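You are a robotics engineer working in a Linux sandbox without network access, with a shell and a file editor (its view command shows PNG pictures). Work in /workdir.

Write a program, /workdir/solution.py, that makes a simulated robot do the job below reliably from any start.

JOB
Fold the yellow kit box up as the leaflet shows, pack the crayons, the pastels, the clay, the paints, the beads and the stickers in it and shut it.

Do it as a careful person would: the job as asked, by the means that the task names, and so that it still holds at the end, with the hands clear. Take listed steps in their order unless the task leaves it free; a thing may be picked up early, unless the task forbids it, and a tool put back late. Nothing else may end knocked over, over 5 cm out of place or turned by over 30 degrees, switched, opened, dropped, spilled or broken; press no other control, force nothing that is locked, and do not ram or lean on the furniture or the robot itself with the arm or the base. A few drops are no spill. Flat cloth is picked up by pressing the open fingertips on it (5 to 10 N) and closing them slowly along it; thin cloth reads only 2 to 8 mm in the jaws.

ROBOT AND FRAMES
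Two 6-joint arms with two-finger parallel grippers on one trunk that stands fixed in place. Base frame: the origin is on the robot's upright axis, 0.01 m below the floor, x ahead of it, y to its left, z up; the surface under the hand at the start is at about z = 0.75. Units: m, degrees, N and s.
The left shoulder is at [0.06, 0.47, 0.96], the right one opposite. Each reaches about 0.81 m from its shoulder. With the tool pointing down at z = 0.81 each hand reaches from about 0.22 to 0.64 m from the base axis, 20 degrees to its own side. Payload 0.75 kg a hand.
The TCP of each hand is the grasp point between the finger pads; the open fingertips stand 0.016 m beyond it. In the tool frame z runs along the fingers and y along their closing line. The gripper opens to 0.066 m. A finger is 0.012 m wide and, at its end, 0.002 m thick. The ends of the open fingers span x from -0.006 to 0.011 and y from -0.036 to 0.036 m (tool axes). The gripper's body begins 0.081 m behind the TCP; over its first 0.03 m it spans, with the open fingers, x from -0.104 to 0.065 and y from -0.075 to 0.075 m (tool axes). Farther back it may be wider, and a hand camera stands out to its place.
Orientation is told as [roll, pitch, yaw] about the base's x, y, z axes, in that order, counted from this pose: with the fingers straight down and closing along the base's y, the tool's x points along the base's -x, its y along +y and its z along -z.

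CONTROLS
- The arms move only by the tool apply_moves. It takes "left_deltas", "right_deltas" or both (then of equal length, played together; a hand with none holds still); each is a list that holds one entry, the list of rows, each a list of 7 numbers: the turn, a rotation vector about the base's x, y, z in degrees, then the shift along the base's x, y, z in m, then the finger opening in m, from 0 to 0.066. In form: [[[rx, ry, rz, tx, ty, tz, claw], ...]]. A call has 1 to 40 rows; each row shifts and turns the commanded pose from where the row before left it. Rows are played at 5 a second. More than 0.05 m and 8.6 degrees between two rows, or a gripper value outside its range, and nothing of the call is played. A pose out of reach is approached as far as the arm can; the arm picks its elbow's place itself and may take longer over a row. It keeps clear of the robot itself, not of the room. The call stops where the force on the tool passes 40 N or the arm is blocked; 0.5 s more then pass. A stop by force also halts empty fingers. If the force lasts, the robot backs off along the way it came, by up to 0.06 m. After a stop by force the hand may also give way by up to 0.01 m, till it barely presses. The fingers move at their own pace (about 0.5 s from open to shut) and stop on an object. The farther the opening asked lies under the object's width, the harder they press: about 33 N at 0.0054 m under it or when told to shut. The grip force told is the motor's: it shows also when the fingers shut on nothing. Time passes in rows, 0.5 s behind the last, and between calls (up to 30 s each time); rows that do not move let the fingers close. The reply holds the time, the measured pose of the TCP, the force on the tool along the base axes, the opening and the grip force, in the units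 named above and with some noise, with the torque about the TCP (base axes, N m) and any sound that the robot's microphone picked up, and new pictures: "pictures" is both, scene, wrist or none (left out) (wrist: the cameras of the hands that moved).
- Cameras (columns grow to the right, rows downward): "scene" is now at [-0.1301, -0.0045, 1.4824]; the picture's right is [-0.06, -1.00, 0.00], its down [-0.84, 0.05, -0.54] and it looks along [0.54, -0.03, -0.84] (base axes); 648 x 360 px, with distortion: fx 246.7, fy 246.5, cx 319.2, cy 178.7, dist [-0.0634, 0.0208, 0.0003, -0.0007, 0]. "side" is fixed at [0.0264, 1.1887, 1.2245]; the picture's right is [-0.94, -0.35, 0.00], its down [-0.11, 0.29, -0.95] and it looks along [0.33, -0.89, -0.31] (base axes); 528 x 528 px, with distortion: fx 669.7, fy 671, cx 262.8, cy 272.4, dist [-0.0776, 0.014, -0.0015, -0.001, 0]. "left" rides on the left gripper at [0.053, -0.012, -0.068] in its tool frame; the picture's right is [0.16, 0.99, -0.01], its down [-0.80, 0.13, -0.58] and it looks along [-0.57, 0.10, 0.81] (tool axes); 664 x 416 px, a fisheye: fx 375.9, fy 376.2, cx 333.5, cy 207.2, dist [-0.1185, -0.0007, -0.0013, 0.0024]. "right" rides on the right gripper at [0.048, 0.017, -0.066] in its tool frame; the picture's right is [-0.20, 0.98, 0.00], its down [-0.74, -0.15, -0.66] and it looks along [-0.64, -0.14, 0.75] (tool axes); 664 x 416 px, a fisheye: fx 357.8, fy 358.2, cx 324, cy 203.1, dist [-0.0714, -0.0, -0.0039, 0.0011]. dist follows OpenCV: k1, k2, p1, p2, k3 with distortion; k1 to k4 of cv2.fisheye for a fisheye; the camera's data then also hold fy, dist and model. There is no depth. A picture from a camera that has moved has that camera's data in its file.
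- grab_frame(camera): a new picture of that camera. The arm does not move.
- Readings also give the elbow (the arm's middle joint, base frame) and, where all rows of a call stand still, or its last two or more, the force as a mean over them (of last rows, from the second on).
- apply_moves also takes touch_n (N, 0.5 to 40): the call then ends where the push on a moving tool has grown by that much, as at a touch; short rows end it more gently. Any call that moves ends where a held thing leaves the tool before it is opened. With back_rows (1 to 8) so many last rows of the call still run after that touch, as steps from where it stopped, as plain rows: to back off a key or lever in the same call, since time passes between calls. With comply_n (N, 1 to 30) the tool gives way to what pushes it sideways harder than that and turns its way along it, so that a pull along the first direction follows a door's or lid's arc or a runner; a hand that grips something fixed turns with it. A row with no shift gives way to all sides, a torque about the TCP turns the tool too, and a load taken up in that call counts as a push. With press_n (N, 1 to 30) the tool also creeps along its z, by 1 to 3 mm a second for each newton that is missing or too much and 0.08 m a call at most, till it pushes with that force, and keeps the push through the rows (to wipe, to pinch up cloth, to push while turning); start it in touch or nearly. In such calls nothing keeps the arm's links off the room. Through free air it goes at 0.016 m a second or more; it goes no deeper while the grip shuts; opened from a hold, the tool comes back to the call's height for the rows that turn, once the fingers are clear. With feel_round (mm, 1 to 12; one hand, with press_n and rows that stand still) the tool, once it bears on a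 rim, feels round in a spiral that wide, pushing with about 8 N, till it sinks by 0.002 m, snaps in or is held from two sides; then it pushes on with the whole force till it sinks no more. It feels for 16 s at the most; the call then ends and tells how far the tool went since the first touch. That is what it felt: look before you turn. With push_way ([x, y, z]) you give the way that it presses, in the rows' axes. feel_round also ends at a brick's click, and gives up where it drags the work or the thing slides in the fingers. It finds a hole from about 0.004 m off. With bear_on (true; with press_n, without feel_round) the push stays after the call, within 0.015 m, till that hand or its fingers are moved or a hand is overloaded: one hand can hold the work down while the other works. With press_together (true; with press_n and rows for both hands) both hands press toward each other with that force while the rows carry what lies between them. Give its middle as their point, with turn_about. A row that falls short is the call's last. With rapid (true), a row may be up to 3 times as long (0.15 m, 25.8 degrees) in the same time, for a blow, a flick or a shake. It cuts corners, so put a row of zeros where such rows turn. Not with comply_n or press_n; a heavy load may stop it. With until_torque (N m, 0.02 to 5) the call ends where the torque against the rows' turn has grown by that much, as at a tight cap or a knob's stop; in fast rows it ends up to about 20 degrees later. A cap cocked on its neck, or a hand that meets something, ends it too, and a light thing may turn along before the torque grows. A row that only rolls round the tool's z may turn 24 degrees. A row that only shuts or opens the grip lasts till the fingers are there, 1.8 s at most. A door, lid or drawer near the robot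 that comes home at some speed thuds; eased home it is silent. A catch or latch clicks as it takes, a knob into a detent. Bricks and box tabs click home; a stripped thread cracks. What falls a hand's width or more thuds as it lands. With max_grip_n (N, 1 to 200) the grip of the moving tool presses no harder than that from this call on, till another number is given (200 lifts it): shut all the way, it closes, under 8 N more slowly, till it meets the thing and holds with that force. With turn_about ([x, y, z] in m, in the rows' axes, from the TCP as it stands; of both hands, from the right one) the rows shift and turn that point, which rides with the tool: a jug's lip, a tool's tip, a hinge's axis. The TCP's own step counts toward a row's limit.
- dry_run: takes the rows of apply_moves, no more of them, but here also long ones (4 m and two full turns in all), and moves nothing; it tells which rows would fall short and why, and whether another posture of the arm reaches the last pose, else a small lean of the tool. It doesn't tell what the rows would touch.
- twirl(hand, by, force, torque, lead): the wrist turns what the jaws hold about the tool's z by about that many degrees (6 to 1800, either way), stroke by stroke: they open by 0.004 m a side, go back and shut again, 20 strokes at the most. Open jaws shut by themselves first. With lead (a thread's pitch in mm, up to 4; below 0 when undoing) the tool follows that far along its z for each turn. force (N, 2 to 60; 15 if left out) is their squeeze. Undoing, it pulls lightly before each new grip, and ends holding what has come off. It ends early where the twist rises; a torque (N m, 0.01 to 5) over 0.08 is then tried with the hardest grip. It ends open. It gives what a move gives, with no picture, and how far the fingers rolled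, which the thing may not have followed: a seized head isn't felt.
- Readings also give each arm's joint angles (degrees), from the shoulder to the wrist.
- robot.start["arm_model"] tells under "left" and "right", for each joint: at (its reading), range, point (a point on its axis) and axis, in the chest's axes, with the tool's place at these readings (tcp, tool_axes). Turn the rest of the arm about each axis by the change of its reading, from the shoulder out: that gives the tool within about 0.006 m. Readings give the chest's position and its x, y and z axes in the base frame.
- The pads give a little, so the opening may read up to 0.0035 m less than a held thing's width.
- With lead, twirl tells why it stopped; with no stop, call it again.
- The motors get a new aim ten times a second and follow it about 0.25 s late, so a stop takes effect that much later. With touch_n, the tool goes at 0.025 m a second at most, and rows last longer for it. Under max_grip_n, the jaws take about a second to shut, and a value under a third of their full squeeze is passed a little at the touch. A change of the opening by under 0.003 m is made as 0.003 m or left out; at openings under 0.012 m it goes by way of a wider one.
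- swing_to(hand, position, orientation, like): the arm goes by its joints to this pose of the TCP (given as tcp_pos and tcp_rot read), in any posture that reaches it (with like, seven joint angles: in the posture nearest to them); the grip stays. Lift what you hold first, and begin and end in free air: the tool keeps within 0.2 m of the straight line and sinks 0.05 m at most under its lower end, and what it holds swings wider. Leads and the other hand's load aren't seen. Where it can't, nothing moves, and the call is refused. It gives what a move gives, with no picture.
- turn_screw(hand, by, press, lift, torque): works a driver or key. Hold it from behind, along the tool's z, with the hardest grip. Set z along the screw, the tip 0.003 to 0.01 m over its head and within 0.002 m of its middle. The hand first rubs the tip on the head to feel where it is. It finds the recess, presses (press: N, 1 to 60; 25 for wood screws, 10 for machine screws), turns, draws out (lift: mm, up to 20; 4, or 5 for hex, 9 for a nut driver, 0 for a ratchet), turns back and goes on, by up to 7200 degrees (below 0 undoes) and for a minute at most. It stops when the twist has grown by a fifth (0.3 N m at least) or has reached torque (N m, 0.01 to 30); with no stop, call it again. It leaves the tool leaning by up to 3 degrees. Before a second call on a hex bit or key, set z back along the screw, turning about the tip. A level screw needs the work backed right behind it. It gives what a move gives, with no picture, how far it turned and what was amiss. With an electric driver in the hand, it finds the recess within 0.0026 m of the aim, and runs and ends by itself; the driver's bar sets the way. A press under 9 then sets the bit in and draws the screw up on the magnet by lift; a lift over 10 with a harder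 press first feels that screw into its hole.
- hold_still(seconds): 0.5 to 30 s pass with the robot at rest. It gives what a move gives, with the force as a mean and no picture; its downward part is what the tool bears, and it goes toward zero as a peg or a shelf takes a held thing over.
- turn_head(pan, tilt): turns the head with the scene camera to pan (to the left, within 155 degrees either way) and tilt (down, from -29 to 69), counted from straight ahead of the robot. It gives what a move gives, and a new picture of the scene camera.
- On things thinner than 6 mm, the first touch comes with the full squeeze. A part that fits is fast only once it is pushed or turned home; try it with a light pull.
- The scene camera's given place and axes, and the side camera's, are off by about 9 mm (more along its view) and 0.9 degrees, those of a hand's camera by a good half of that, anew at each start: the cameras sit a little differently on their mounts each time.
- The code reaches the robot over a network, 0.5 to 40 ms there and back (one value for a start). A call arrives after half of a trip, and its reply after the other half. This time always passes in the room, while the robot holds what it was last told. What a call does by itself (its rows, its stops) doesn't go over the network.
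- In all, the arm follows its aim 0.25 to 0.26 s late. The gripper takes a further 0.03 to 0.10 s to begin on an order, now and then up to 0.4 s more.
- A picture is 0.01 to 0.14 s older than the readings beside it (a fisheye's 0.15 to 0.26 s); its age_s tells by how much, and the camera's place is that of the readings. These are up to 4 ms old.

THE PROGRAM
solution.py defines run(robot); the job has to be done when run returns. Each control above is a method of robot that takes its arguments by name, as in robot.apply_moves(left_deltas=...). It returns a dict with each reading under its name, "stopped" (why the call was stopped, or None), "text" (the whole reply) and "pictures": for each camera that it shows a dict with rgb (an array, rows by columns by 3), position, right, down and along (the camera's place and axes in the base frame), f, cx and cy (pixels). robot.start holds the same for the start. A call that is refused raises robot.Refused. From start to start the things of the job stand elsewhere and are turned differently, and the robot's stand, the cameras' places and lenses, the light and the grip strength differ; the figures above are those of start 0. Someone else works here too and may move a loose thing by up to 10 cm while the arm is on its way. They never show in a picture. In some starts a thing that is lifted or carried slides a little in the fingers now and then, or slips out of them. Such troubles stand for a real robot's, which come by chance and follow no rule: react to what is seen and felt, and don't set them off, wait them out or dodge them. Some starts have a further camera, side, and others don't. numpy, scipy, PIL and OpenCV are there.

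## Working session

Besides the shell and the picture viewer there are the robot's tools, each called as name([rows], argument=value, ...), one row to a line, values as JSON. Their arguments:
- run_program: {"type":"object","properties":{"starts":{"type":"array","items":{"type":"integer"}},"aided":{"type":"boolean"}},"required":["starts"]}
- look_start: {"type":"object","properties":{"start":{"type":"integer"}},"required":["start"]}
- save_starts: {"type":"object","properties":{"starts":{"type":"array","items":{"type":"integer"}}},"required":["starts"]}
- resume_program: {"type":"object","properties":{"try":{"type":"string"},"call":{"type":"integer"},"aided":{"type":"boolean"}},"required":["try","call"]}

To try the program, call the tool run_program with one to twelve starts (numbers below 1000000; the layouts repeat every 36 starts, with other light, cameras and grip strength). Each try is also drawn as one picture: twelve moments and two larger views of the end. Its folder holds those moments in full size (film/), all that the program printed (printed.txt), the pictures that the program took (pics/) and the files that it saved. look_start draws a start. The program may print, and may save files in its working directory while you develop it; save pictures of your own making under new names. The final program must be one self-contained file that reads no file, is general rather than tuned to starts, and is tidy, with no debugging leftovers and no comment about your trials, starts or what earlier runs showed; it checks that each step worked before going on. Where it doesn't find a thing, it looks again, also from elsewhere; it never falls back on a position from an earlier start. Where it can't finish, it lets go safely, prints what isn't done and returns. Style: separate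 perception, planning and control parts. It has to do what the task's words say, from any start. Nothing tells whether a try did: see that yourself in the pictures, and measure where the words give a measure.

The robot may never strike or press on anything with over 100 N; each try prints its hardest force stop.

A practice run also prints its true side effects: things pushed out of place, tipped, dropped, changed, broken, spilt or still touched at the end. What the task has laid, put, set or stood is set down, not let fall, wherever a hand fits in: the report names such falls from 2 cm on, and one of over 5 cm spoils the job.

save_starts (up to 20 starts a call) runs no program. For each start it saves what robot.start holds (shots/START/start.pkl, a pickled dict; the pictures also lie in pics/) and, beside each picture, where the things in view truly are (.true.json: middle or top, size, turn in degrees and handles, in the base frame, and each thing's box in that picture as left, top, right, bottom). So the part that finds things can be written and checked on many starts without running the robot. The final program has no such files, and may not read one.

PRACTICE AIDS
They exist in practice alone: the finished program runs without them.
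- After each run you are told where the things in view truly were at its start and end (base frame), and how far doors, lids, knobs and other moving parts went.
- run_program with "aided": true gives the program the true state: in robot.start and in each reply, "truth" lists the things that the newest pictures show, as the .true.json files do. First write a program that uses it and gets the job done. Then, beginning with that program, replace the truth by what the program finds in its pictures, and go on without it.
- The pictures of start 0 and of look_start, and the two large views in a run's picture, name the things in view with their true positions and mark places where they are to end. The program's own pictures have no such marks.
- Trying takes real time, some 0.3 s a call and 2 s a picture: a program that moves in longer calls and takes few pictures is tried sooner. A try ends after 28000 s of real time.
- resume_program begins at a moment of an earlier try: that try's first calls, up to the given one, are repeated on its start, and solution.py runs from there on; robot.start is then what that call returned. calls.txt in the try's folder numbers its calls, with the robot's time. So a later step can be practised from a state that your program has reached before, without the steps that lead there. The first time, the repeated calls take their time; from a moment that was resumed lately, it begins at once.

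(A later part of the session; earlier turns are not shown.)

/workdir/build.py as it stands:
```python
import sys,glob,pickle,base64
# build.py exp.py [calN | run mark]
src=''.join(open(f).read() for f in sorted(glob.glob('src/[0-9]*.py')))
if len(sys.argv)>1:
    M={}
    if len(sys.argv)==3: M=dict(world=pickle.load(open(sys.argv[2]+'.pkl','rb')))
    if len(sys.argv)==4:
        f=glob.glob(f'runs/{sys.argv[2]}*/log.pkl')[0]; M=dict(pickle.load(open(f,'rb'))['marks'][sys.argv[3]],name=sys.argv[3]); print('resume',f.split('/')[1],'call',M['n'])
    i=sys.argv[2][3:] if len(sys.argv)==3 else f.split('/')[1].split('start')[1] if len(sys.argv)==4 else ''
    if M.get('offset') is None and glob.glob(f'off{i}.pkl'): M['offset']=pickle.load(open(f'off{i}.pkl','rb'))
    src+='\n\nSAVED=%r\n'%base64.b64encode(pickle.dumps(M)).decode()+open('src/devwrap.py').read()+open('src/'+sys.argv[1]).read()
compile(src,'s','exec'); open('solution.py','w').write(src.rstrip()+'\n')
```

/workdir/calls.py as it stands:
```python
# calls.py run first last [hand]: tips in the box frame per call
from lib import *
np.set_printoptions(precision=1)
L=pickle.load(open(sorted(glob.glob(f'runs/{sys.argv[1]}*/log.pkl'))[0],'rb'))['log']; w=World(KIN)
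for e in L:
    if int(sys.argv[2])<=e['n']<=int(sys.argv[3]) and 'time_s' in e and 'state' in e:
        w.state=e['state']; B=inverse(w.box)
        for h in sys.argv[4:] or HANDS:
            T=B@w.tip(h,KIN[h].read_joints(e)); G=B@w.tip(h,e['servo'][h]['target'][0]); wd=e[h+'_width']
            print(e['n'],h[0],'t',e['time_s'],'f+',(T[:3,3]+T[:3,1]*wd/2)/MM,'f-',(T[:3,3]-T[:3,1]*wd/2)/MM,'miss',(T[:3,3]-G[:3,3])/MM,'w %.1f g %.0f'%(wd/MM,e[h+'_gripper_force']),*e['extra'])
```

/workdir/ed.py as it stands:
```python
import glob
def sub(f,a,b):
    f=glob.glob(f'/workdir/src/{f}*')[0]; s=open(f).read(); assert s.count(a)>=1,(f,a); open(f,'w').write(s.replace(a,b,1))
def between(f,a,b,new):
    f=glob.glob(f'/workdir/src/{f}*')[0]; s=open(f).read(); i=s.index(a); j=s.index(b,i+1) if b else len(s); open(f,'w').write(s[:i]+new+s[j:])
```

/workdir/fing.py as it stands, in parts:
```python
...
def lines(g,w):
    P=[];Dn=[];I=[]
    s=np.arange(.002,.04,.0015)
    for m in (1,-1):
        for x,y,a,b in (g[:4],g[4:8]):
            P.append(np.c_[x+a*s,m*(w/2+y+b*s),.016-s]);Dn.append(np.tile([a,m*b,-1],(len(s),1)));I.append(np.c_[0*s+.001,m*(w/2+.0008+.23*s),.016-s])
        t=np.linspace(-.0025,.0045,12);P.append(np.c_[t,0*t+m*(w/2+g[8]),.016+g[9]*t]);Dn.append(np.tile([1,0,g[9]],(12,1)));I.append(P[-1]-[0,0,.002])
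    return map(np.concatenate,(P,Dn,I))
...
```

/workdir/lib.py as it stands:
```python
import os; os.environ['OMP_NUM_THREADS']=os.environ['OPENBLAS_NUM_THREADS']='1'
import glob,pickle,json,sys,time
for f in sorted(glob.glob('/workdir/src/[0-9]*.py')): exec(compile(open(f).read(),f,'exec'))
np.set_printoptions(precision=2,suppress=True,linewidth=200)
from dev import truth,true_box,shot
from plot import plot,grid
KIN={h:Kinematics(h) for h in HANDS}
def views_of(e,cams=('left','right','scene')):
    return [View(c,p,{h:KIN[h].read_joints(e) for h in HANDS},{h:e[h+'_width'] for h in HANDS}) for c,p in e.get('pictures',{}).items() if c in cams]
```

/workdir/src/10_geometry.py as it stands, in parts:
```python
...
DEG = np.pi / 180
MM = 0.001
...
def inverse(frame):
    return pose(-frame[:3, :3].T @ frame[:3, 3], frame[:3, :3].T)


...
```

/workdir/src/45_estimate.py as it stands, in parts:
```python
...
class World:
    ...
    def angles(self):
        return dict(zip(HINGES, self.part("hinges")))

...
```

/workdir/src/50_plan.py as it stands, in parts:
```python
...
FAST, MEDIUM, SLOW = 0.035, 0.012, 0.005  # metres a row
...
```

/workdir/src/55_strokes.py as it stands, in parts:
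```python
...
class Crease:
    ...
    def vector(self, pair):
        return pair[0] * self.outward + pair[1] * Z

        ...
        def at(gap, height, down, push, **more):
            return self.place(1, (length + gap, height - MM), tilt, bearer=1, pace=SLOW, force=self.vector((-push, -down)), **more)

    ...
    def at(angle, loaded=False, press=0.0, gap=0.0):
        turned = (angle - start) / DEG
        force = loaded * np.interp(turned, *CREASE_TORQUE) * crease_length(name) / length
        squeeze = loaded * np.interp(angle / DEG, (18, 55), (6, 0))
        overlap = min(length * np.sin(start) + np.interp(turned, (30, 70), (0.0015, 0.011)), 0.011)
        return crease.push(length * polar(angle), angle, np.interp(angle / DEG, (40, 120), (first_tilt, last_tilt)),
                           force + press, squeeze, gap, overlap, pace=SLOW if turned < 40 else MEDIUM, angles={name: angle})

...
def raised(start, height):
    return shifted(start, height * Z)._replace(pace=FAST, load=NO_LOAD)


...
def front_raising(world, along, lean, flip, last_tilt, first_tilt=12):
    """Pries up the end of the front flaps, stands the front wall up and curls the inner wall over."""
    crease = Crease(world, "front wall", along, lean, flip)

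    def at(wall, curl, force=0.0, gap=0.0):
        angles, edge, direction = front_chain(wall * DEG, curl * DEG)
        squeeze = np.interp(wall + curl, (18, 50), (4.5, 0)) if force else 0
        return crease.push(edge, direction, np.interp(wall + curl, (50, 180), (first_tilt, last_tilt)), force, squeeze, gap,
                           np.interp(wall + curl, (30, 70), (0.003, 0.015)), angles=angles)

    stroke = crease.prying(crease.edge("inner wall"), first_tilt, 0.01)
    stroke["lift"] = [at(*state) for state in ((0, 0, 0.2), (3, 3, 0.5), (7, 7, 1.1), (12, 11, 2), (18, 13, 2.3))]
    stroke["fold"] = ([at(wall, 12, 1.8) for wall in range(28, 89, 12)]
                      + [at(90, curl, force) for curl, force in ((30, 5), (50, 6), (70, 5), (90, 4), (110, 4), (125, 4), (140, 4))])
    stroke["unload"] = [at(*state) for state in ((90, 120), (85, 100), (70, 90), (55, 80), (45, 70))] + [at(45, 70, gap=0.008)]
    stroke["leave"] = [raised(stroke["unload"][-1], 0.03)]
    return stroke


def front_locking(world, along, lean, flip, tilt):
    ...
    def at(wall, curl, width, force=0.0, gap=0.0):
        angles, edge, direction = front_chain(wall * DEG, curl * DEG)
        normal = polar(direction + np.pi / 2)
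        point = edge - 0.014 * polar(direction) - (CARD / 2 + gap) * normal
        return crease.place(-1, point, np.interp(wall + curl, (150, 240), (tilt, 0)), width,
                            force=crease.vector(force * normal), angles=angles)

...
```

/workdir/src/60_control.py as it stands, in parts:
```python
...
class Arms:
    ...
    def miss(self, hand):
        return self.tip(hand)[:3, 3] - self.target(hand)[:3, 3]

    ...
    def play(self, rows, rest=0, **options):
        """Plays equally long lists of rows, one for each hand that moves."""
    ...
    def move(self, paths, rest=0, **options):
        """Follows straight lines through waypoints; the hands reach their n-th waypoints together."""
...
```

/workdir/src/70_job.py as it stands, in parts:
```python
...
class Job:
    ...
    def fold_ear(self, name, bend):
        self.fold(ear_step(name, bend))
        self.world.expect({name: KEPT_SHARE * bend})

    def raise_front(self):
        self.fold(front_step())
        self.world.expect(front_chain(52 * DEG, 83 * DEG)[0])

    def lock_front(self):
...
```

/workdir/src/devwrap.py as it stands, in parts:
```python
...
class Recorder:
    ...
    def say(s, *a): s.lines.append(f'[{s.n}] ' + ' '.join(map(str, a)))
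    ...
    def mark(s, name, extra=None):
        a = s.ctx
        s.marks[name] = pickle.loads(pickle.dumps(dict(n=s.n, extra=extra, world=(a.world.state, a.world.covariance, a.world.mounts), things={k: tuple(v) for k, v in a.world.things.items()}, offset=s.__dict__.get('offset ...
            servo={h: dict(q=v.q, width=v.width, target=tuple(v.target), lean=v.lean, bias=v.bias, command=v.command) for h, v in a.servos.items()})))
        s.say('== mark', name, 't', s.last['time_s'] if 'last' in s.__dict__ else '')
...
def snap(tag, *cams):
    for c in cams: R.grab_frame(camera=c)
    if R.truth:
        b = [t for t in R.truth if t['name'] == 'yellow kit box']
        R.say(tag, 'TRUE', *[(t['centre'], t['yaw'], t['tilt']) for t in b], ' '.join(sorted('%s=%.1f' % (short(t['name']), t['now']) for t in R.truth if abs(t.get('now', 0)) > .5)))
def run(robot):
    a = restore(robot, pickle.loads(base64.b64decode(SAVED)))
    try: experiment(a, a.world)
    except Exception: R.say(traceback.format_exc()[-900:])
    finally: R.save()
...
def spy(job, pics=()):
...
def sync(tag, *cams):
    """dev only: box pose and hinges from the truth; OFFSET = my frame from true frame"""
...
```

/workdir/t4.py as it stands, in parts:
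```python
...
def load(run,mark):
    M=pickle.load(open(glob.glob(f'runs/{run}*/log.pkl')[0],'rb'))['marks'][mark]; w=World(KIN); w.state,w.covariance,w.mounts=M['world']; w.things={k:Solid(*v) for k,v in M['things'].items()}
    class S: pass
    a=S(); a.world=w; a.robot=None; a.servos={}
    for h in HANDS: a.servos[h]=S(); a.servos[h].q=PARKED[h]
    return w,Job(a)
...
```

run_program(starts=[9,2], aided=true)

```text
start 9: the program ran to its end; ended at 242 s after 121 calls; force stops 1, the hardest at 52 N; side effects: kit box is still touched; kit box inner is still touched; picture: runs/031_start9/film.png
truly, at the start (base frame, m): yellow kit box middle [0.421, 0.06, 0.745], turned -173.0 degrees; crayons middle [0.346, -0.393, 0.752], turned -129.0 degrees; yellow kit box inside top [0.421, 0.058, 0.746], turned -173.0 degrees; pastels middle [0.629, -0.228, 0.753], turned -126.0 degrees; clay middle [0.633, -0.349, 0.754], turned -35.0 degrees; paints middle [0.657, 0.436, 0.753], turned -178.0 degrees; beads middle [0.622, 0.316, 0.754], turned -177.0 degrees; stickers middle [0.562, 0.41, 0.751], turned 159.0 degrees; yellow kit box right front ear middle [0.286, 0.161, 0.745], turned to -0.0 degrees (shut 90.0, open 0.0); yellow kit box front wall middle [0.407, 0.176, 0.745], turned to -0.0 degrees (shut 90.0, open 0.0); yellow kit box wall top middle [0.403, 0.204, 0.745], turned to -0.0 degrees (shut 90.0, open 0.0); yellow kit box right side middle [0.3, 0.045, 0.745], turned to 0.0 degrees (shut 90.0, open 0.0); yellow kit box inner wall middle [0.4, 0.232, 0.745], turned to 0.0 degrees (shut 90.0, open 0.0); yellow kit box left front ear middle [0.527, 0.191, 0.745], turned to -0.0 degrees (shut 90.0, open 0.0); yellow kit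 box right back ear middle [0.315, -0.071, 0.745], turned to 0.0 degrees (shut 90.0, open 0.0); yellow kit box left side middle [0.542, 0.075, 0.745], turned to 0.0 degrees (shut 90.0, open 0.0)
truly, at the end (base frame, m): yellow kit box middle [0.423, 0.064, 0.745], turned -171.0 degrees; crayons middle [0.346, -0.393, 0.752], turned -129.0 degrees; yellow kit box inside top [0.423, 0.062, 0.746], turned -171.0 degrees; pastels middle [0.629, -0.228, 0.753], turned -126.0 degrees; clay middle [0.633, -0.349, 0.754], turned -35.0 degrees; paints middle [0.657, 0.436, 0.753], turned -178.0 degrees; beads middle [0.622, 0.316, 0.754], turned -177.0 degrees; stickers middle [0.562, 0.41, 0.751], turned 159.0 degrees; yellow kit box inner wall middle [0.413, 0.124, 0.799], turned to 54.8 degrees (shut 90.0, open 0.0); yellow kit box back wall middle [0.44, -0.051, 0.745], turned to 0.0 degrees (shut 90.0, open 0.0); yellow kit box wall top middle [0.409, 0.15, 0.798], turned to 36.1 degrees (shut 90.0, open 0.0); yellow kit box front wall middle [0.409, 0.154, 0.77], turned to 92.2 degrees (shut 90.0, open 0.0); yellow kit box left front ear middle [0.482, 0.156, 0.774], turned to 103.0 degrees (shut 90.0, open 0.0); yellow kit box right front ear middle [0.339, 0.134, 0.774], turned to 102.9 degrees (shut 90.0, open 0.0); yellow kit box right back ear middle [0.338, -0.066, 0.769], turned to -6.9 degrees (shut 90.0, open 0.0); yellow kit box right side middle [0.323, 0.049, 0.77], turned to 81.0 degrees (shut 90.0, open 0.0)
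truly, parts that move: yellow kit box right front ear turns from 90 (shut) to 0 (open) degrees: -0 at the start, -20.2 to 134.9 on the way, 102.9 at the end; yellow kit box front wall turns from 90 (shut) to 0 (open) degrees: -0 at the start, -0 to 92.2 on the way, 92.2 at the end; yellow kit box wall top turns from 90 (shut) to 0 (open) degrees: -0 at the start, -0 to 36.1 on the way, 36.1 at the end; yellow kit box right side turns from 90 (shut) to 0 (open) degrees: 0 at the start, 0 to 143.5 on the way, 81 at the end; yellow kit box inner wall turns from 90 (shut) to 0 (open) degrees: 0 at the start, 0 to 54.9 on the way, 54.8 at the end; yellow kit box left front ear turns from 90 (shut) to 0 (open) degrees: -0 at the start, -38.1 to 131.5 on the way, 103 at the end; yellow kit box right back ear turns from 90 (shut) to 0 (open) degrees: 0 at the start, -20.2 to 0 on the way, -6.9 at the end; yellow kit box left side turns from 90 (shut) to 0 (open) degrees: 0 at the start, 0 to 149.3 on the way, 80.6 at the end

start 2: the program ran to its end; ended at 234 s after 117 calls; force stops 1, the hardest at 60 N; side effects: kit box is still touched; kit box inner is still touched; picture: runs/031_start2/film.png
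truly, at the start (base frame, m): yellow kit box middle [0.41, 0.113, 0.738], turned -176.0 degrees; crayons middle [0.263, 0.439, 0.745], turned -94.0 degrees; yellow kit box inside top [0.41, 0.112, 0.739], turned -176.0 degrees; pastels middle [0.6, -0.34, 0.746], turned 26.0 degrees; clay middle [0.386, -0.341, 0.747], turned -25.0 degrees; paints middle [0.466, -0.4, 0.746], turned 159.0 degrees; beads middle [0.695, 0.271, 0.748], turned 13.0 degrees; stickers middle [0.306, 0.334, 0.744], turned 11.0 degrees; yellow kit box front wall middle [0.401, 0.23, 0.738], turned to -0.0 degrees (shut 90.0, open 0.0); yellow kit box wall top middle [0.399, 0.258, 0.738], turned to -0.0 degrees (shut 90.0, open 0.0); yellow kit box inner wall middle [0.397, 0.286, 0.738], turned to 0.0 degrees (shut 90.0, open 0.0); yellow kit box right front ear middle [0.28, 0.221, 0.738], turned to -0.0 degrees (shut 90.0, open 0.0); yellow kit box right lid wing middle [0.316, -0.126, 0.738], turned to 0.0 degrees (shut 90.0, open 0.0); yellow kit box right side middle [0.288, 0.104, 0.738], turned to 0.0 degrees (shut 90.0, open 0.0); yellow kit box lid middle [0.427, -0.114, 0.738], turned to 0.0 degrees (shut 90.0, open 0.0); yellow kit box left front ear middle [0.522, 0.239, 0.738], turned to -0.0 degrees (shut 90.0, open 0.0)
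truly, at the end (base frame, m): yellow kit box middle [0.408, 0.115, 0.738], turned -174.0 degrees; crayons middle [0.263, 0.439, 0.745], turned -94.0 degrees; yellow kit box inside top [0.408, 0.114, 0.739], turned -174.0 degrees; pastels middle [0.6, -0.34, 0.746], turned 26.0 degrees; clay middle [0.386, -0.341, 0.747], turned -25.0 degrees; paints middle [0.466, -0.4, 0.746], turned 159.0 degrees; beads middle [0.695, 0.271, 0.748], turned 13.0 degrees; stickers middle [0.306, 0.334, 0.744], turned 11.0 degrees; yellow kit box inner wall middle [0.402, 0.176, 0.792], turned to 51.3 degrees (shut 90.0, open 0.0); yellow kit box back wall middle [0.42, -0.001, 0.738], turned to 0.0 degrees (shut 90.0, open 0.0); yellow kit box wall top middle [0.399, 0.202, 0.791], turned to 39.5 degrees (shut 90.0, open 0.0); yellow kit box front wall middle [0.399, 0.206, 0.763], turned to 92.3 degrees (shut 90.0, open 0.0); yellow kit box left front ear middle [0.472, 0.203, 0.767], turned to 104.9 degrees (shut 90.0, open 0.0); yellow kit box right front ear middle [0.328, 0.188, 0.767], turned to 104.8 degrees (shut 90.0, open 0.0); yellow kit box right back ear middle [0.315, -0.01, 0.762], turned to -9.6 degrees (shut 90.0, open 0.0); yellow kit box left side middle [0.508, 0.125, 0.763], turned to 81.5 degrees (shut 90.0, open 0.0)
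truly, parts that move: yellow kit box front wall turns from 90 (shut) to 0 (open) degrees: -0 at the start, -0 to 92.3 on the way, 92.3 at the end; yellow kit box wall top turns from 90 (shut) to 0 (open) degrees: -0 at the start, -0 to 39.5 on the way, 39.5 at the end; yellow kit box inner wall turns from 90 (shut) to 0 (open) degrees: 0 at the start, 0 to 51.3 on the way, 51.3 at the end; yellow kit box right front ear turns from 90 (shut) to 0 (open) degrees: -0 at the start, -24.8 to 133 on the way, 104.8 at the end; yellow kit box right lid wing turns from 90 (shut) to 0 (open) degrees: 0 at the start, 0 to 0.1 on the way, 0.1 at the end; yellow kit box right side turns from 90 (shut) to 0 (open) degrees: 0 at the start, 0 to 145.2 on the way, 81.1 at the end; yellow kit box lid turns from 90 (shut) to 0 (open) degrees: 0 at the start, 0 to 0 on the way, 0 at the end; yellow kit box left front ear turns from 90 (shut) to 0 (open) degrees: -0 at the start, -42 to 127 on the way, 104.9 at the end
```

```bash
cd /workdir && for s in 9 2; do tail -n +6 runs/031_start$s/say.txt | cut -c1-150; done
```

```text
[33] plan l 0.51 [-0.07, -20, 1, 20] r 0.43 [0.04, -0.02, 28, 25, 180]
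[40] rise 3.7 in 1.8
[41] back l at [-118.5  -69.4    7.8] miss [-0.1  0.6 -0.1] push [ 0.3 -0.4 -4.4] F [-2  2  9] w 66
[42] back TRUE ([0.421, 0.061, 0.745], -172.0, 0) ls=1.3
[44] lift l at [-104.8  -74.5   31.3] miss [ 1.9 -4.5  1.7] push [ 3.1  3.3 -0.6] F [-23   8  -5] w 66
[45] lift TRUE ([0.419, 0.063, 0.745], -171.0, 0) ls=27.7
[46] fold l at [-32.5 -71.6  39.8] miss [-1.1 -1.6  4.1] push [  4.6   1.2 -10.5] F [-14   4  14] w 66
[47] fold TRUE ([0.419, 0.063, 0.745], -171.0, 0) lfe=-9.3 ls=140.5
[53] s1 TRUE ([0.421, 0.063, 0.745], -172.0, 0) lfe=-15.4 ls=86.5
[53] == mark s1 t 113.5
[53] plan r 0.20 [0.04, 20, -1, 20] l 0.28 [0.0, -0.02, 28, -50, 180]
[63] rise 0.7 in 1.1
[64] rise 0.7 in 1.1
[65] rise 3.8 in 1.1
[66] back r at [121.6  40.5   8.4] miss [2.6 0.5 0.4] push [-1.4 -1.5 -6.9] F [ 1 -1  8] w 66
[67] back TRUE ([0.421, 0.063, 0.745], -171.0, 0) lfe=-15.4 ls=86.5 rs=1.2
[69] lift r at [110.   42.2  24.5] miss [ 2.5  2.2 -5.2] push [-3.   4.2  8.2] F [ 11   2 -10] w 66
[70] lift TRUE ([0.422, 0.063, 0.745], -171.0, 0) lfe=-15.4 ls=86.4 rs=19.8
[71] fold r at [33.9 35.  41.6] miss [ 1.8 -5.   5.7] push [ -5.9  -0.  -11. ] F [ 5 -4 14] w 66
[72] fold TRUE ([0.422, 0.064, 0.745], -171.0, 0) lfe=-15.4 ls=86.4 rbe=-10.2 rfe=-10.2 rs=140.6
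[78] s2 TRUE ([0.422, 0.064, 0.745], -171.0, 0) lfe=-15.4 ls=86.4 rbe=-6.9 rfe=-6.9 rs=83.7
[78] == mark s2 t 160.9
[78] plan l 0.15 [10, -25, 1] r 0.08 [0.0, 0.17, 15, 25, 180]
[85] fold l at [-56.4 -42.2  16.1] miss [ 0.1 -1.3 -2.1] push [-0.6  0.7  1.4] F [  8 -10   3] w 40
[86] fold TRUE ([0.422, 0.064, 0.745], -171.0, 0) lfe=130.8 ls=83.1 rbe=-6.9
[92] e1 TRUE ([0.422, 0.064, 0.745], -171.0, 0) lfe=76.8 ls=80.6 rbe=-6.9
[92] == mark e1 t 189.4
[92] plan l 0.06 [0, -75, -1] r 0.05 [0.0, 0.17, 15, 25, 180]
[98] fold l at [ 57.  -43.4  16.1] miss [ 2.6  0.3 -1.3] push [ 0.8 -1.1  2.4] F [  5 -11   3] w 40
[99] fold TRUE ([0.422, 0.064, 0.745], -171.0, 0) rbe=-6.9 rfe=134.9 rs=83.0
[105] e2 TRUE ([0.422, 0.064, 0.745], -171.0, 0) rbe=-6.9 rfe=79.0 rs=81.2
[105] == mark e2 t 213.7
[105] plan l 0.11 [0, 0, 1, 20] r 0.23 [0.0, 0.06, 28, 25, 180]
[115] rise 6.8 in 0.9
[116] back l at [   2.8 -169.1    6.2] miss [ 2.8 -1.2 -0.1] push [-0.  -0.1 -4.8] F [-3  2 10] w 66
[117] back TRUE ([0.422, 0.064, 0.745], -171.0, 0) fw=0.7 iw=0.7 lfe=76.8 rbe=-6.9 rfe=78.9 rs=81.2 wt=1.0
[119] lift l at [   3.5 -154.2   41.8] miss [ 3.5 -2.3 -3.4] push [1.3 1.7 6.2] F [ 1 -7 -7] w 66
[120] lift TRUE ([0.422, 0.064, 0.745], -171.0, 0) fw=12.5 iw=8.5 lfe=76.8 rbe=-6.9 rfe=78.9 rs=81.2 wt=9.6
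[121]    ! ['stops so far: 1, the hardest at 52 N', 'stopped in row 19 (left hand): the force on the tool passed its limit at 52 N (the readings are f
[121] "solution.py", line 1467, in raise_front
    self.fold(front_step())
    ~~~~~~~~~^^^^^^^^^^^^^^
  File "solution.py", line 1452, in fold
    self.play("fold", worker)
    ~~~~~~~~~^^^^^^^^^^^^^^^^
  File "solution.py", line 1551, in wrapped
    r = play(phase, W, *more, **kw)
  File "solution.py", line 1407, in play
    return paths and self.arms.move(paths, **options)
                     ~~~~~~~~~~~~~~^^^^^^^^^^^^^^^^^^
  File "solution.py", line 1236, in move
    return self.play({hand: part[1:] for hand, part in rows.items()}, rest, **options)
           ~~~~~~~~~^^^^^^^^^^^^^^^^^^^^^^^^^^^^^^^^^^^^^^^^^^^^^^^^^^^^^^^^^^^^^^^^^^
  File "solution.py", line 1216, in play
    raise Failure(reply["stopped"])
<run_path>.Failure: stopped in row 19 (left hand): the force on the tool passed its limit at 52 N (the readings are from after the stop); the commande

[33] plan l 0.51 [-0.04, -20, 1, 20] r 0.58 [0.04, 0.02, 28, 25, 180]
[40] rise 3.7 in 2.6
[41] back l at [-116.5  -41.3    9.6] miss [ 1.  -1.3  0.2] push [ 0.   0.1 -4.8] F [-5  2  9] w 66
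[42] back TRUE ([0.408, 0.114, 0.738], -175.0, 0) ls=1.4
[44] lift l at [-104.6  -44.3   31.9] miss [ 1.3 -4.3  0.8] push [ 2.8  3.2 -0.8] F [-23   6  -6] w 66
[45] lift TRUE ([0.407, 0.115, 0.738], -174.0, 0) ls=27.7
[46] fold l at [-32.7 -42.   40.1] miss [-2.1 -2.   2.8] push [ 5.6  0.3 -9.7] F [-14   3  14] w 66
[47] fold TRUE ([0.407, 0.115, 0.738], -174.0, 0) lfe=-10.4 ls=141.1
[53] s1 TRUE ([0.408, 0.115, 0.738], -174.0, 0) lbe=-18.0 lfe=-18.0 ls=87.1
[53] == mark s1 t 110.4
[53] plan r 0.55 [0.07, 20, -1, 20] l 0.29 [0.0, 0.02, 28, -50, 180]
[62] rise 0.8 in 0.8
[63] rise 0.8 in 0.8
[64] rise 2.2 in 0.7
[65] rise 3.6 in 0.8
[66] back r at [119.6  69.1   9. ] miss [ 0.2 -0.9  0.1] push [ 0.2  0.4 -4.5] F [ 1  2 10] w 65
[67] back TRUE ([0.408, 0.115, 0.738], -174.0, 0) lbe=-18.0 ls=87.1 rs=1.0
[69] lift r at [111.3  69.7  23.4] miss [ 3.6 -0.3 -7.2] push [-3.4  5.2 10.2] F [  9   1 -10] w 66
[70] lift TRUE ([0.408, 0.115, 0.738], -174.0, 0) lbe=-18.0 ls=87.1 rs=17.3
[71] fold r at [37.1 65.  40.3] miss [ 4.7 -5.   3.6] push [ -6.6  -0.9 -10.5] F [ 9 -1 14] w 66
[72] fold TRUE ([0.408, 0.115, 0.738], -174.0, 0) lbe=-18.0 ls=87.1 rbe=-9.7 rfe=-9.8 rs=140.3
[78] s2 TRUE ([0.408, 0.115, 0.738], -174.0, 0) lbe=-18.0 lfe=-18.0 ls=87.0 rbe=-9.6 rfe=-9.6 rs=84.8
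[78] == mark s2 t 156.1
[78] plan l 0.12 [0, -75, 1] r 0.07 [0.0, 0.17, 15, 25, 180]
[84] fold l at [-53.5 -48.1  14.4] miss [-1.1 -3.2 -0.8] push [ 1.1 -0.3  2.2] F [  9 -10   2] w 40
[85] fold TRUE ([0.408, 0.115, 0.738], -174.0, 0) lfe=127.0 ls=83.8 rbe=-9.6
[91] e1 TRUE ([0.408, 0.115, 0.738], -174.0, 0) lfe=74.1 ls=81.7 rbe=-9.6
[91] == mark e1 t 183.7
[91] plan l 0.08 [0, -75, -1] r 0.05 [0.0, 0.17, 15, 25, 180]
[97] fold l at [ 57.1 -45.9  15.7] miss [ 3.4 -1.7 -0.9] push [0.2 0.3 1.3] F [ 5 -8  3] w 40
[98] fold TRUE ([0.408, 0.115, 0.738], -174.0, 0) rbe=-9.6 rfe=132.9 rs=82.5
[104] e2 TRUE ([0.408, 0.115, 0.738], -174.0, 0) rbe=-9.6 rfe=77.7 rs=81.1
[104] == mark e2 t 208.4
[104] plan l 0.10 [0, 0, 1, 20] r 0.48 [0.0, 0.06, 38, 25, 180]
[111] rise 7.1 in 0.1
[112] back l at [   0.6 -169.8    6.6] miss [ 0.6 -1.2  0.1] push [ 0.3  0.1 -4.6] F [-1 -1 16] w 66
[113] back TRUE ([0.408, 0.116, 0.738], -174.0, 0) fw=0.7 iw=0.8 lfe=74.0 rbe=-9.6 rfe=77.7 rs=81.1 wt=1.1
[115] lift l at [   1.9 -154.3   42.5] miss [ 1.9 -1.7 -2.9] push [1.4 2.4 6.3] F [ 1 -6 -7] w 66
[116] lift TRUE ([0.408, 0.115, 0.738], -174.0, 0) fw=13.2 iw=8.4 lfe=74.0 rbe=-9.6 rfe=77.7 rs=81.1 wt=9.4
[117]    ! ['stops so far: 1, the hardest at 60 N', 'stopped in row 19 (left hand): the force on the tool passed its limit at 60 N (the readings are f
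[117] "solution.py", line 1467, in raise_front
    self.fold(front_step())
    ~~~~~~~~~^^^^^^^^^^^^^^
  File "solution.py", line 1452, in fold
    self.play("fold", worker)
    ~~~~~~~~~^^^^^^^^^^^^^^^^
  File "solution.py", line 1551, in wrapped
    r = play(phase, W, *more, **kw)
  File "solution.py", line 1407, in play
    return paths and self.arms.move(paths, **options)
                     ~~~~~~~~~~~~~~^^^^^^^^^^^^^^^^^^
  File "solution.py", line 1236, in move
    return self.play({hand: part[1:] for hand, part in rows.items()}, rest, **options)
           ~~~~~~~~~^^^^^^^^^^^^^^^^^^^^^^^^^^^^^^^^^^^^^^^^^^^^^^^^^^^^^^^^^^^^^^^^^^
  File "solution.py", line 1216, in play
    raise Failure(reply["stopped"])
<run_path>.Failure: stopped in row 19 (left hand): the force on the tool passed its limit at 60 N (the readings are from after the stop); the commande
```

```bash
cd /workdir
ls runs/031_start9/ runs/031_start9/film; ls runs/031_start9/pics | tail -12; python3 calls.py 031_start9 121 121 left
```

```text
runs/031_start9/:
calls.txt
film
film.png
log.pkl
pics
printed.txt
say.txt
solution.py

runs/031_start9/film:
00_0s.png
01_13s.png
02_38s.png
03_57s.png
04_78s.png
05_92s.png
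06_110s.png
07_135s.png
08_159s.png
09_179s.png
10_221s.png
11_242s.png
114_right.json
114_right.png
122_left.json
122_left.png
127_left.json
127_left.png
128_right.json
128_right.png
142_left.json
142_left.png
145_left.json
145_left.png
121 l t 242.4 f+ [  2.9 -55.4  56.5] f- [ 0.3  5.5 80.9] miss [ 1.6  6.7 27.8] w 65.7 g 0 stops so far: 1, the hardest at 52 N stopped in row 19 (left hand): the force on the tool passed its limit at 52 N (the readings are from after the stop); the commanded pose is now the measured one
```

View /workdir/runs/031_start9/film.png

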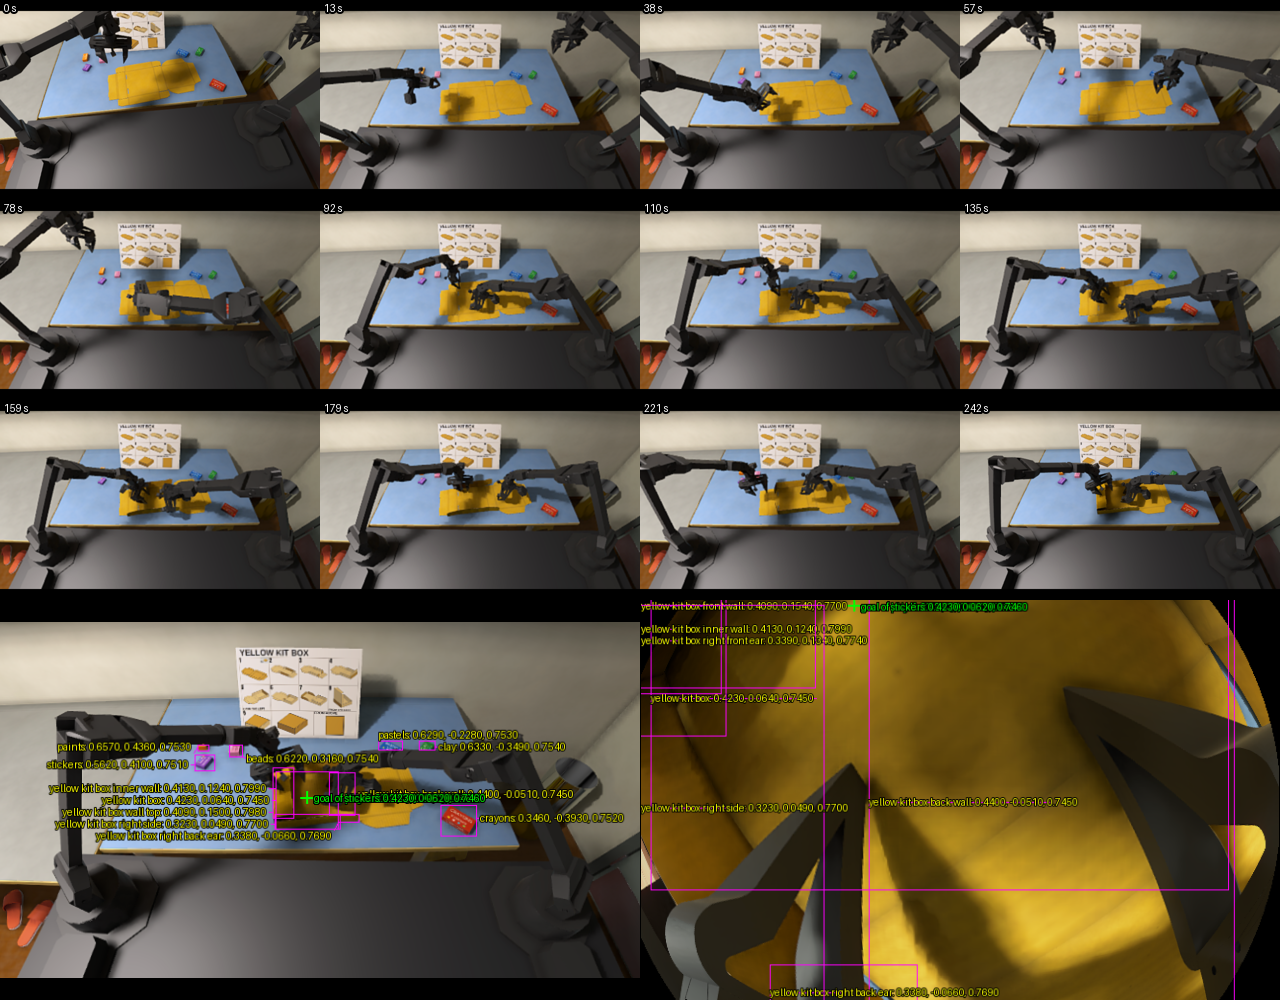

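```bash
cd /workdir && python3 - <<'EOF'
from lib import *
L=pickle.load(open('runs/031_start9/log.pkl','rb'))['log']
print(np.array(L[121]['kw']['left_deltas'][0])[:,3:6].T/MM)
EOF
cat > src/e12.py <<'EOF'
def experiment(a, w):
    j = spy(Job(a)); play = j.play
    def slow(phase, W, *more, **kw):
        if phase not in ('fold', 'unload') or more: return play(phase, W, *more, **kw)
        for p in W.stroke[phase]:
            a.move({W.hand: [p]}); snap('%s %.0f' % (phase, list(p.angles.values())[0] / DEG), W.hand); R.lines[-1] += ' miss %s' % (inverse(w.box)[:3, :3] @ a.miss(W.hand) / MM)
    j.play = slow
    j.fold_ear('left front ear', 135 * DEG)
EOF
python3 build.py e12.py 031_start9 s2 && python3 mock.py 9
```

```text
[[  0.8926   0.9129   1.3136   1.3334  -1.1195   0.9596   0.9714   0.9786   0.7645   1.0072   1.1518   1.1471  -2.3543   1.1938   2.9192   4.35     2.5924   1.5447   1.0889]
 [ -2.7742  -2.7286  -6.424   -6.3727  -7.7881  -9.2066  -9.5547  -9.4811  -9.2325  -8.7451  -8.9433  -8.9322 -20.5317  -6.3901   4.2642   2.759    4.9606   5.7546   7.0379]
 [  6.2033   6.1909   7.3669   7.3781  -4.6746   5.5983   4.364    4.3377   3.0614   2.9086   0.9485   0.9351  -2.978   -9.5513 -14.7168 -11.2818 -12.7181  -8.4795  -6.9825]]
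resume 031_start9 call 78
ok time 38 calls 29 pics 18
```

resume_program(try="031_start9", call=78, aided=true)

```text
start 9: the program ran to its end; ended at 198 s after 45 calls; force stops 0; side effects: none; picture: runs/032_start9/film.png
truly, at the start (base frame, m): yellow kit box middle [0.421, 0.06, 0.745], turned -173.0 degrees; crayons middle [0.346, -0.393, 0.752], turned -129.0 degrees; yellow kit box inside top [0.421, 0.058, 0.746], turned -173.0 degrees; pastels middle [0.629, -0.228, 0.753], turned -126.0 degrees; clay middle [0.633, -0.349, 0.754], turned -35.0 degrees; paints middle [0.657, 0.436, 0.753], turned -178.0 degrees; beads middle [0.622, 0.316, 0.754], turned -177.0 degrees; stickers middle [0.562, 0.41, 0.751], turned 159.0 degrees; yellow kit box right front ear middle [0.286, 0.161, 0.745], turned to -0.0 degrees (shut 90.0, open 0.0); yellow kit box front wall middle [0.407, 0.176, 0.745], turned to -0.0 degrees (shut 90.0, open 0.0); yellow kit box wall top middle [0.403, 0.204, 0.745], turned to -0.0 degrees (shut 90.0, open 0.0); yellow kit box right side middle [0.3, 0.045, 0.745], turned to 0.0 degrees (shut 90.0, open 0.0); yellow kit box inner wall middle [0.4, 0.232, 0.745], turned to 0.0 degrees (shut 90.0, open 0.0); yellow kit box left front ear middle [0.527, 0.191, 0.745], turned to -0.0 degrees (shut 90.0, open 0.0); yellow kit box right back ear middle [0.315, -0.071, 0.745], turned to 0.0 degrees (shut 90.0, open 0.0); yellow kit box left side middle [0.542, 0.075, 0.745], turned to 0.0 degrees (shut 90.0, open 0.0)
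truly, at the end (base frame, m): yellow kit box middle [0.422, 0.064, 0.745], turned -171.0 degrees; crayons middle [0.346, -0.393, 0.752], turned -129.0 degrees; yellow kit box inside top [0.422, 0.062, 0.747], turned -171.0 degrees; pastels middle [0.629, -0.228, 0.753], turned -126.0 degrees; clay middle [0.633, -0.349, 0.754], turned -35.0 degrees; paints middle [0.657, 0.436, 0.753], turned -178.0 degrees; beads middle [0.622, 0.316, 0.754], turned -177.0 degrees; stickers middle [0.562, 0.41, 0.751], turned 159.0 degrees; yellow kit box left front ear middle [0.479, 0.169, 0.774], turned to 76.9 degrees (shut 90.0, open 0.0); yellow kit box lid middle [0.457, -0.162, 0.745], turned to 0.0 degrees (shut 90.0, open 0.0); yellow kit box front wall middle [0.404, 0.179, 0.745], turned to 0.0 degrees (shut 90.0, open 0.0); yellow kit box back wall middle [0.44, -0.052, 0.745], turned to -0.0 degrees (shut 90.0, open 0.0); yellow kit box wall top middle [0.4, 0.207, 0.745], turned to -0.0 degrees (shut 90.0, open 0.0); yellow kit box left side middle [0.522, 0.079, 0.77], turned to 80.3 degrees (shut 90.0, open 0.0); yellow kit box inner wall middle [0.396, 0.235, 0.745], turned to -0.0 degrees (shut 90.0, open 0.0); yellow kit box right back ear middle [0.338, -0.066, 0.769], turned to -6.9 degrees (shut 90.0, open 0.0)
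truly, parts that move: yellow kit box right front ear turns from 90 (shut) to 0 (open) degrees: -0 at the start, -20.2 to -0 on the way, -6.9 at the end; yellow kit box front wall turns from 90 (shut) to 0 (open) degrees: -0 at the start, -0 to 0.1 on the way, 0 at the end; yellow kit box wall top turns from 90 (shut) to 0 (open) degrees: -0 at the start, -0 to -0 on the way, -0 at the end; yellow kit box right side turns from 90 (shut) to 0 (open) degrees: 0 at the start, 0 to 143.5 on the way, 83.7 at the end; yellow kit box inner wall turns from 90 (shut) to 0 (open) degrees: 0 at the start, 0 to 0 on the way, -0 at the end; yellow kit box left front ear turns from 90 (shut) to 0 (open) degrees: -0 at the start, -38.1 to 131.8 on the way, 76.9 at the end; yellow kit box right back ear turns from 90 (shut) to 0 (open) degrees: 0 at the start, -20.2 to 0 on the way, -6.9 at the end; yellow kit box left side turns from 90 (shut) to 0 (open) degrees: 0 at the start, 0 to 149.3 on the way, 80.3 at the end
```

```bash
cd /workdir && cat runs/032_start9/say.txt | sed 's/TRUE ([^)]*)//' | cut -c1-150
```

```text
[78] plan l 0.15 [10, -25, 1] r 0.08 [0.0, 0.17, 15, 25, 180]
[86] fold -15  lfe=-12.3 rbe=-6.9 miss [ 2.3  0.2 -2. ]
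[88] fold -2  lfe=1.1 rbe=-6.9 miss [ 2.1  1.2 -1.6]
[90] fold 12  lfe=14.5 rbe=-6.9 miss [ 1.1  1.4 -1.8]
[92] fold 26  lfe=27.4 rbe=-6.9 miss [ 1.4  1.1 -1.6]
[94] fold 39  lfe=39.2 rbe=-6.9 miss [ 1.6 -0.4 -1.3]
[96] fold 53  lfe=53.1 ls=85.5 rbe=-6.9 miss [ 1.6  0.2 -1.3]
[98] fold 67  lfe=66.2 ls=85.2 rbe=-6.9 miss [ 1.7  0.4 -1.6]
[100] fold 80  lfe=78.7 ls=84.6 rbe=-6.9 miss [ 0.7 -0.4 -1.3]
[102] fold 94  lfe=91.2 ls=83.2 rbe=-6.9 miss [-0.5 -0.7 -0.5]
[104] fold 108  lfe=105.7 ls=83.2 rbe=-6.9 miss [-0.4 -0.5 -0.6]
[106] fold 121  lfe=119.2 ls=83.2 rbe=-6.9 miss [-0.6 -0.8 -0.9]
[108] fold 135  lfe=131.8 ls=82.4 rbe=-6.9 miss [-0.9 -1.5 -0.8]
[111] unload 135  lfe=131.1 ls=82.3 rbe=-6.9 miss [-0.5 -1.7 -1.9]
[113] unload 120  lfe=119.6 ls=80.4 rbe=-6.9 miss [-0.4  0.9 -2. ]
[115] unload 105  lfe=103.8 ls=80.3 rbe=-6.9 miss [-0.   0.7 -1.6]
[117] unload 89  lfe=89.4 ls=80.3 rbe=-6.9 miss [-0.3  1.2 -1.4]
[119] unload 74  lfe=77.3 ls=80.3 rbe=-6.9 miss [-0.8  1.9 -1.8]
[121] unload 74  lfe=76.9 ls=80.3 rbe=-6.9 miss [-1.  1. -1.]
```

```bash
cd /workdir && cat > src/e12.py <<'EOF'
def experiment(a, w):
    j = spy(Job(a)); play = j.play
    def slow(phase, W, *more, **kw):
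        if phase != 'fold' or more: return play(phase, W, *more, **kw)
        P = W.stroke[phase]; R.mark('up')
        for i in (2, 5, 6, 7, 8, 9, 10, 8, 7, 9, 10, 11, 9, 11):
            a.move({W.hand: [P[i]._replace(pace=SLOW)]}); snap('%s' % (np.array(list(P[i].angles.values()))[:2] / DEG), W.hand); R.lines[-1] += ' miss %s F %s' % (inverse(w.box)[:3, :3] @ a.miss(W.hand) / MM, R.last['left_wrist_force'])
    j.play = slow
    j.raise_front(); sync('end', 'left', 'right')
EOF
python3 build.py e12.py 031_start9 e2 && python3 mock.py 9
```

```text
resume 031_start9 call 105
ok time 98 calls 54 pics 16
```

resume_program(try="031_start9", call=105, aided=true)

```text
start 9: the program ran to its end; ended at 270 s after 47 calls; force stops 0; side effects: none; picture: runs/033_start9/film.png
truly, at the start (base frame, m): yellow kit box middle [0.421, 0.06, 0.745], turned -173.0 degrees; crayons middle [0.346, -0.393, 0.752], turned -129.0 degrees; yellow kit box inside top [0.421, 0.058, 0.746], turned -173.0 degrees; pastels middle [0.629, -0.228, 0.753], turned -126.0 degrees; clay middle [0.633, -0.349, 0.754], turned -35.0 degrees; paints middle [0.657, 0.436, 0.753], turned -178.0 degrees; beads middle [0.622, 0.316, 0.754], turned -177.0 degrees; stickers middle [0.562, 0.41, 0.751], turned 159.0 degrees; yellow kit box right front ear middle [0.286, 0.161, 0.745], turned to -0.0 degrees (shut 90.0, open 0.0); yellow kit box front wall middle [0.407, 0.176, 0.745], turned to -0.0 degrees (shut 90.0, open 0.0); yellow kit box wall top middle [0.403, 0.204, 0.745], turned to -0.0 degrees (shut 90.0, open 0.0); yellow kit box right side middle [0.3, 0.045, 0.745], turned to 0.0 degrees (shut 90.0, open 0.0); yellow kit box inner wall middle [0.4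, 0.232, 0.745], turned to 0.0 degrees (shut 90.0, open 0.0); yellow kit box left front ear middle [0.527, 0.191, 0.745], turned to -0.0 degrees (shut 90.0, open 0.0); yellow kit box right back ear middle [0.315, -0.071, 0.745], turned to 0.0 degrees (shut 90.0, open 0.0); yellow kit box left side middle [0.542, 0.075, 0.745], turned to 0.0 degrees (shut 90.0, open 0.0)
truly, at the end (base frame, m): yellow kit box middle [0.422, 0.065, 0.745], turned -171.0 degrees; crayons middle [0.346, -0.393, 0.752], turned -129.0 degrees; yellow kit box inside top [0.422, 0.063, 0.747], turned -171.0 degrees; pastels middle [0.629, -0.228, 0.753], turned -126.0 degrees; clay middle [0.633, -0.349, 0.754], turned -35.0 degrees; paints middle [0.657, 0.436, 0.753], turned -178.0 degrees; beads middle [0.622, 0.316, 0.754], turned -177.0 degrees; stickers middle [0.562, 0.41, 0.751], turned 159.0 degrees; yellow kit box inner wall middle [0.404, 0.182, 0.808], turned to 51.4 degrees (shut 90.0, open 0.0); yellow kit box wall top middle [0.402, 0.193, 0.783], turned to 23.9 degrees (shut 90.0, open 0.0); yellow kit box back wall middle [0.44, -0.05, 0.745], turned to 0.0 degrees (shut 90.0, open 0.0); yellow kit box front wall middle [0.405, 0.174, 0.762], turned to 44.0 degrees (shut 90.0, open 0.0); yellow kit box left front ear middle [0.476, 0.166, 0.772], turned to 83.0 degrees (shut 90.0, open 0.0); yellow kit box right front ear middle [0.338, 0.146, 0.773], turned to 80.4 degrees (shut 90.0, open 0.0); yellow kit box right back ear middle [0.338, -0.065, 0.769], turned to -6.9 degrees (shut 90.0, open 0.0); yellow kit box right side middle [0.324, 0.05, 0.77], turned to 83.8 degrees (shut 90.0, open 0.0)
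truly, parts that move: yellow kit box right front ear turns from 90 (shut) to 0 (open) degrees: -0 at the start, -6.9 to 134.9 on the way, 80.4 at the end; yellow kit box front wall turns from 90 (shut) to 0 (open) degrees: -0 at the start, -0 to 87 on the way, 44 at the end; yellow kit box wall top turns from 90 (shut) to 0 (open) degrees: -0 at the start, -0 to 47.1 on the way, 23.9 at the end; yellow kit box right side turns from 90 (shut) to 0 (open) degrees: 0 at the start, 0 to 88.8 on the way, 83.8 at the end; yellow kit box inner wall turns from 90 (shut) to 0 (open) degrees: 0 at the start, 0 to 89.6 on the way, 51.4 at the end; yellow kit box left front ear turns from 90 (shut) to 0 (open) degrees: -0 at the start, -15.4 to 131.5 on the way, 83 at the end; yellow kit box right back ear turns from 90 (shut) to 0 (open) degrees: 0 at the start, -6.9 to 0 on the way, -6.9 at the end; yellow kit box left side turns from 90 (shut) to 0 (open) degrees: 0 at the start, 0 to 86.4 on the way, 80.6 at the end
```

```bash
cd /workdir && cat > s.sh <<'EOF'
# sh s.sh [from-line]: say.txt of the newest run(s), short
n=$(ls runs | tail -1 | cut -c1-3); for d in runs/${n}_*; do echo "## $d"; tail -n +${1:-1} $d/say.txt | sed 's/TRUE ([^)]*)//' | grep -v '^ *[~^]*$\|^  File\|^    ' | cut -c1-${2:-150}; done
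EOF
sh s.sh
```

```text
## runs/033_start9
[105] plan l 0.11 [0, 0, 1, 20] r 0.23 [0.0, 0.06, 28, 25, 180]
[115] rise 7.9 in 0.5
[118] == mark up t 238.0
[120] [52.  6.]  fw=28.3 iw=12.4 lfe=76.8 rbe=-6.9 rfe=78.9 rs=81.2 wt=40.2 miss [ 2.4 -2.2 -0.9] F [-2.2, 3.6, -6.3]
[122] [88.  6.]  fw=66.0 iw=9.5 lfe=83.4 rbe=-6.9 rfe=83.5 rs=79.1 wt=44.1 miss [ 1.3 -0.8  0.7] F [-7.6, 7.7, 1.5]
[124] [90. 15.]  fw=80.3 iw=8.9 lfe=87.2 rbe=-6.9 rfe=87.2 rs=79.1 wt=43.0 miss [4.6 5.5 1.5] F [-5.2, 7.7, 3.7]
[126] [90. 25.]  fw=86.8 iw=13.6 lfe=91.2 rbe=-6.9 rfe=91.2 rs=79.2 wt=43.2 miss [5.8 6.3 1.8] F [-4.2, 6.5, 6.1]
[128] [90. 35.]  fw=85.4 iw=28.1 lfe=89.8 rbe=-6.9 rfe=89.7 rs=80.3 wt=47.0 miss [5.8 3.8 1.4] F [0.5, -0.8, 8.7]
[130] [90. 45.]  fw=85.0 iw=47.3 lfe=88.6 rbe=-6.9 rfe=88.6 rs=81.4 wt=47.1 miss [5.6 2.7 0.7] F [3.0, -3.1, 8.5]
[132] [90. 55.]  fw=87.0 iw=75.4 lfe=89.0 rbe=-6.9 rfe=89.0 rs=82.1 wt=36.8 miss [5.4 2.2 0.8] F [-1.4, -2.4, 9.3]
[134] [90. 35.]  fw=80.4 iw=55.5 lfe=87.8 rbe=-6.9 rfe=87.8 rs=82.2 wt=37.1 miss [ 5.1 -1.4 -6. ] F [0.5, 0.7, -4.8]
[136] [90. 25.]  fw=76.2 iw=49.3 lfe=86.9 rbe=-6.9 rfe=86.9 rs=82.2 wt=32.7 miss [ 9.3  4.7 -4.6] F [0.7, 0.5, -5.3]
[138] [90. 45.]  fw=78.4 iw=64.6 lfe=88.9 rbe=-6.9 rfe=89.0 rs=82.7 wt=41.0 miss [ 8.3  1.8 -2.5] F [-1.2, -1.4, 7.3]
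[140] [90. 55.]  fw=81.2 iw=77.3 lfe=88.4 rbe=-6.9 rfe=88.4 rs=85.7 wt=40.8 miss [ 8.3  3.  -1.8] F [-1.0, -3.7, 6.8]
[142] [90.  62.5]  fw=82.5 iw=83.8 lfe=88.7 rbe=-6.9 rfe=88.7 rs=86.7 wt=40.7 miss [8.1 4.6 1.2] F [1.7, -7.2, 7.6]
[144] [90. 45.]  fw=78.0 iw=69.7 lfe=88.3 rbe=-6.9 rfe=87.8 rs=84.7 wt=39.5 miss [ 6.1 -1.9 -4.2] F [-2.1, 0.8, -3.6]
[146] [90.  62.5]  fw=81.2 iw=87.0 lfe=88.8 rbe=-6.9 rfe=88.8 rs=88.2 wt=39.9 miss [4.7 1.3 1.5] F [1.2, -6.1, 7.8]
[152] end  fw=44.0 iw=51.4 lfe=83.0 rbe=-6.9 rfe=80.4 rs=83.8 wt=23.9
```

```bash
cd /workdir && python3 - <<'EOF'
from ed import *
between('55','''    stroke["fold"] = ([at(wall, 12''','''    stroke["leave"] = [raised(stroke["unload"][-1], 0.03)]''','''    stroke["fold"] = [at(*state) for state in ((22, 25, 2), (27, 38, 2), (35, 48, 2), (47, 52, 2), (60, 54, 2), (70, 57, 2.5),
                                               (76, 65, 3), (77, 78, 3), (78, 92, 3), (80, 106, 3), (82, 118, 3), (83, 130, 3))]
    stroke["unload"] = [at(*state) for state in ((80, 115), (72, 100), (58, 88), (42, 72))] + [at(42, 72, gap=0.008)]
''')
sub('55','np.interp(wall + curl, (30, 70), (0.003, 0.015)), angles=angles)','np.interp(wall + curl, (30, 70), (0.003, 0.012)), pace=SLOW if force else MEDIUM, angles=angles)')
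sub('55','''force=crease.vector(force * normal), angles=angles)''','''force=crease.vector(force * normal), pace=SLOW, angles=angles)''')
EOF
cat > src/e12.py <<'EOF'
def experiment(a, w):
    j = spy(Job(a)); play = j.play
    def slow(phase, W, *more, **kw):
        if phase not in ('fold', 'close') or more: return play(phase, W, *more, **kw)
        for p in W.stroke[phase]:
            a.move({W.hand: [p]}, **kw); snap('%s' % (np.array(list(p.angles.values()))[:2] / DEG), W.hand); R.lines[-1] += ' miss %s F %s' % (inverse(w.box)[:3, :3] @ a.miss(W.hand) / MM, R.last['left_wrist_force'])
    j.raise_front(); sync('f1', 'left', 'right'); R.mark('f1')
    j.play = slow
    j.lock_front(); sync('f2', 'left', 'right'); R.mark('f2')
EOF
python3 build.py e12.py 031_start9 e2 && python3 mock.py 9
```

```text
resume 031_start9 call 105
ok time 116 calls 64 pics 15
```

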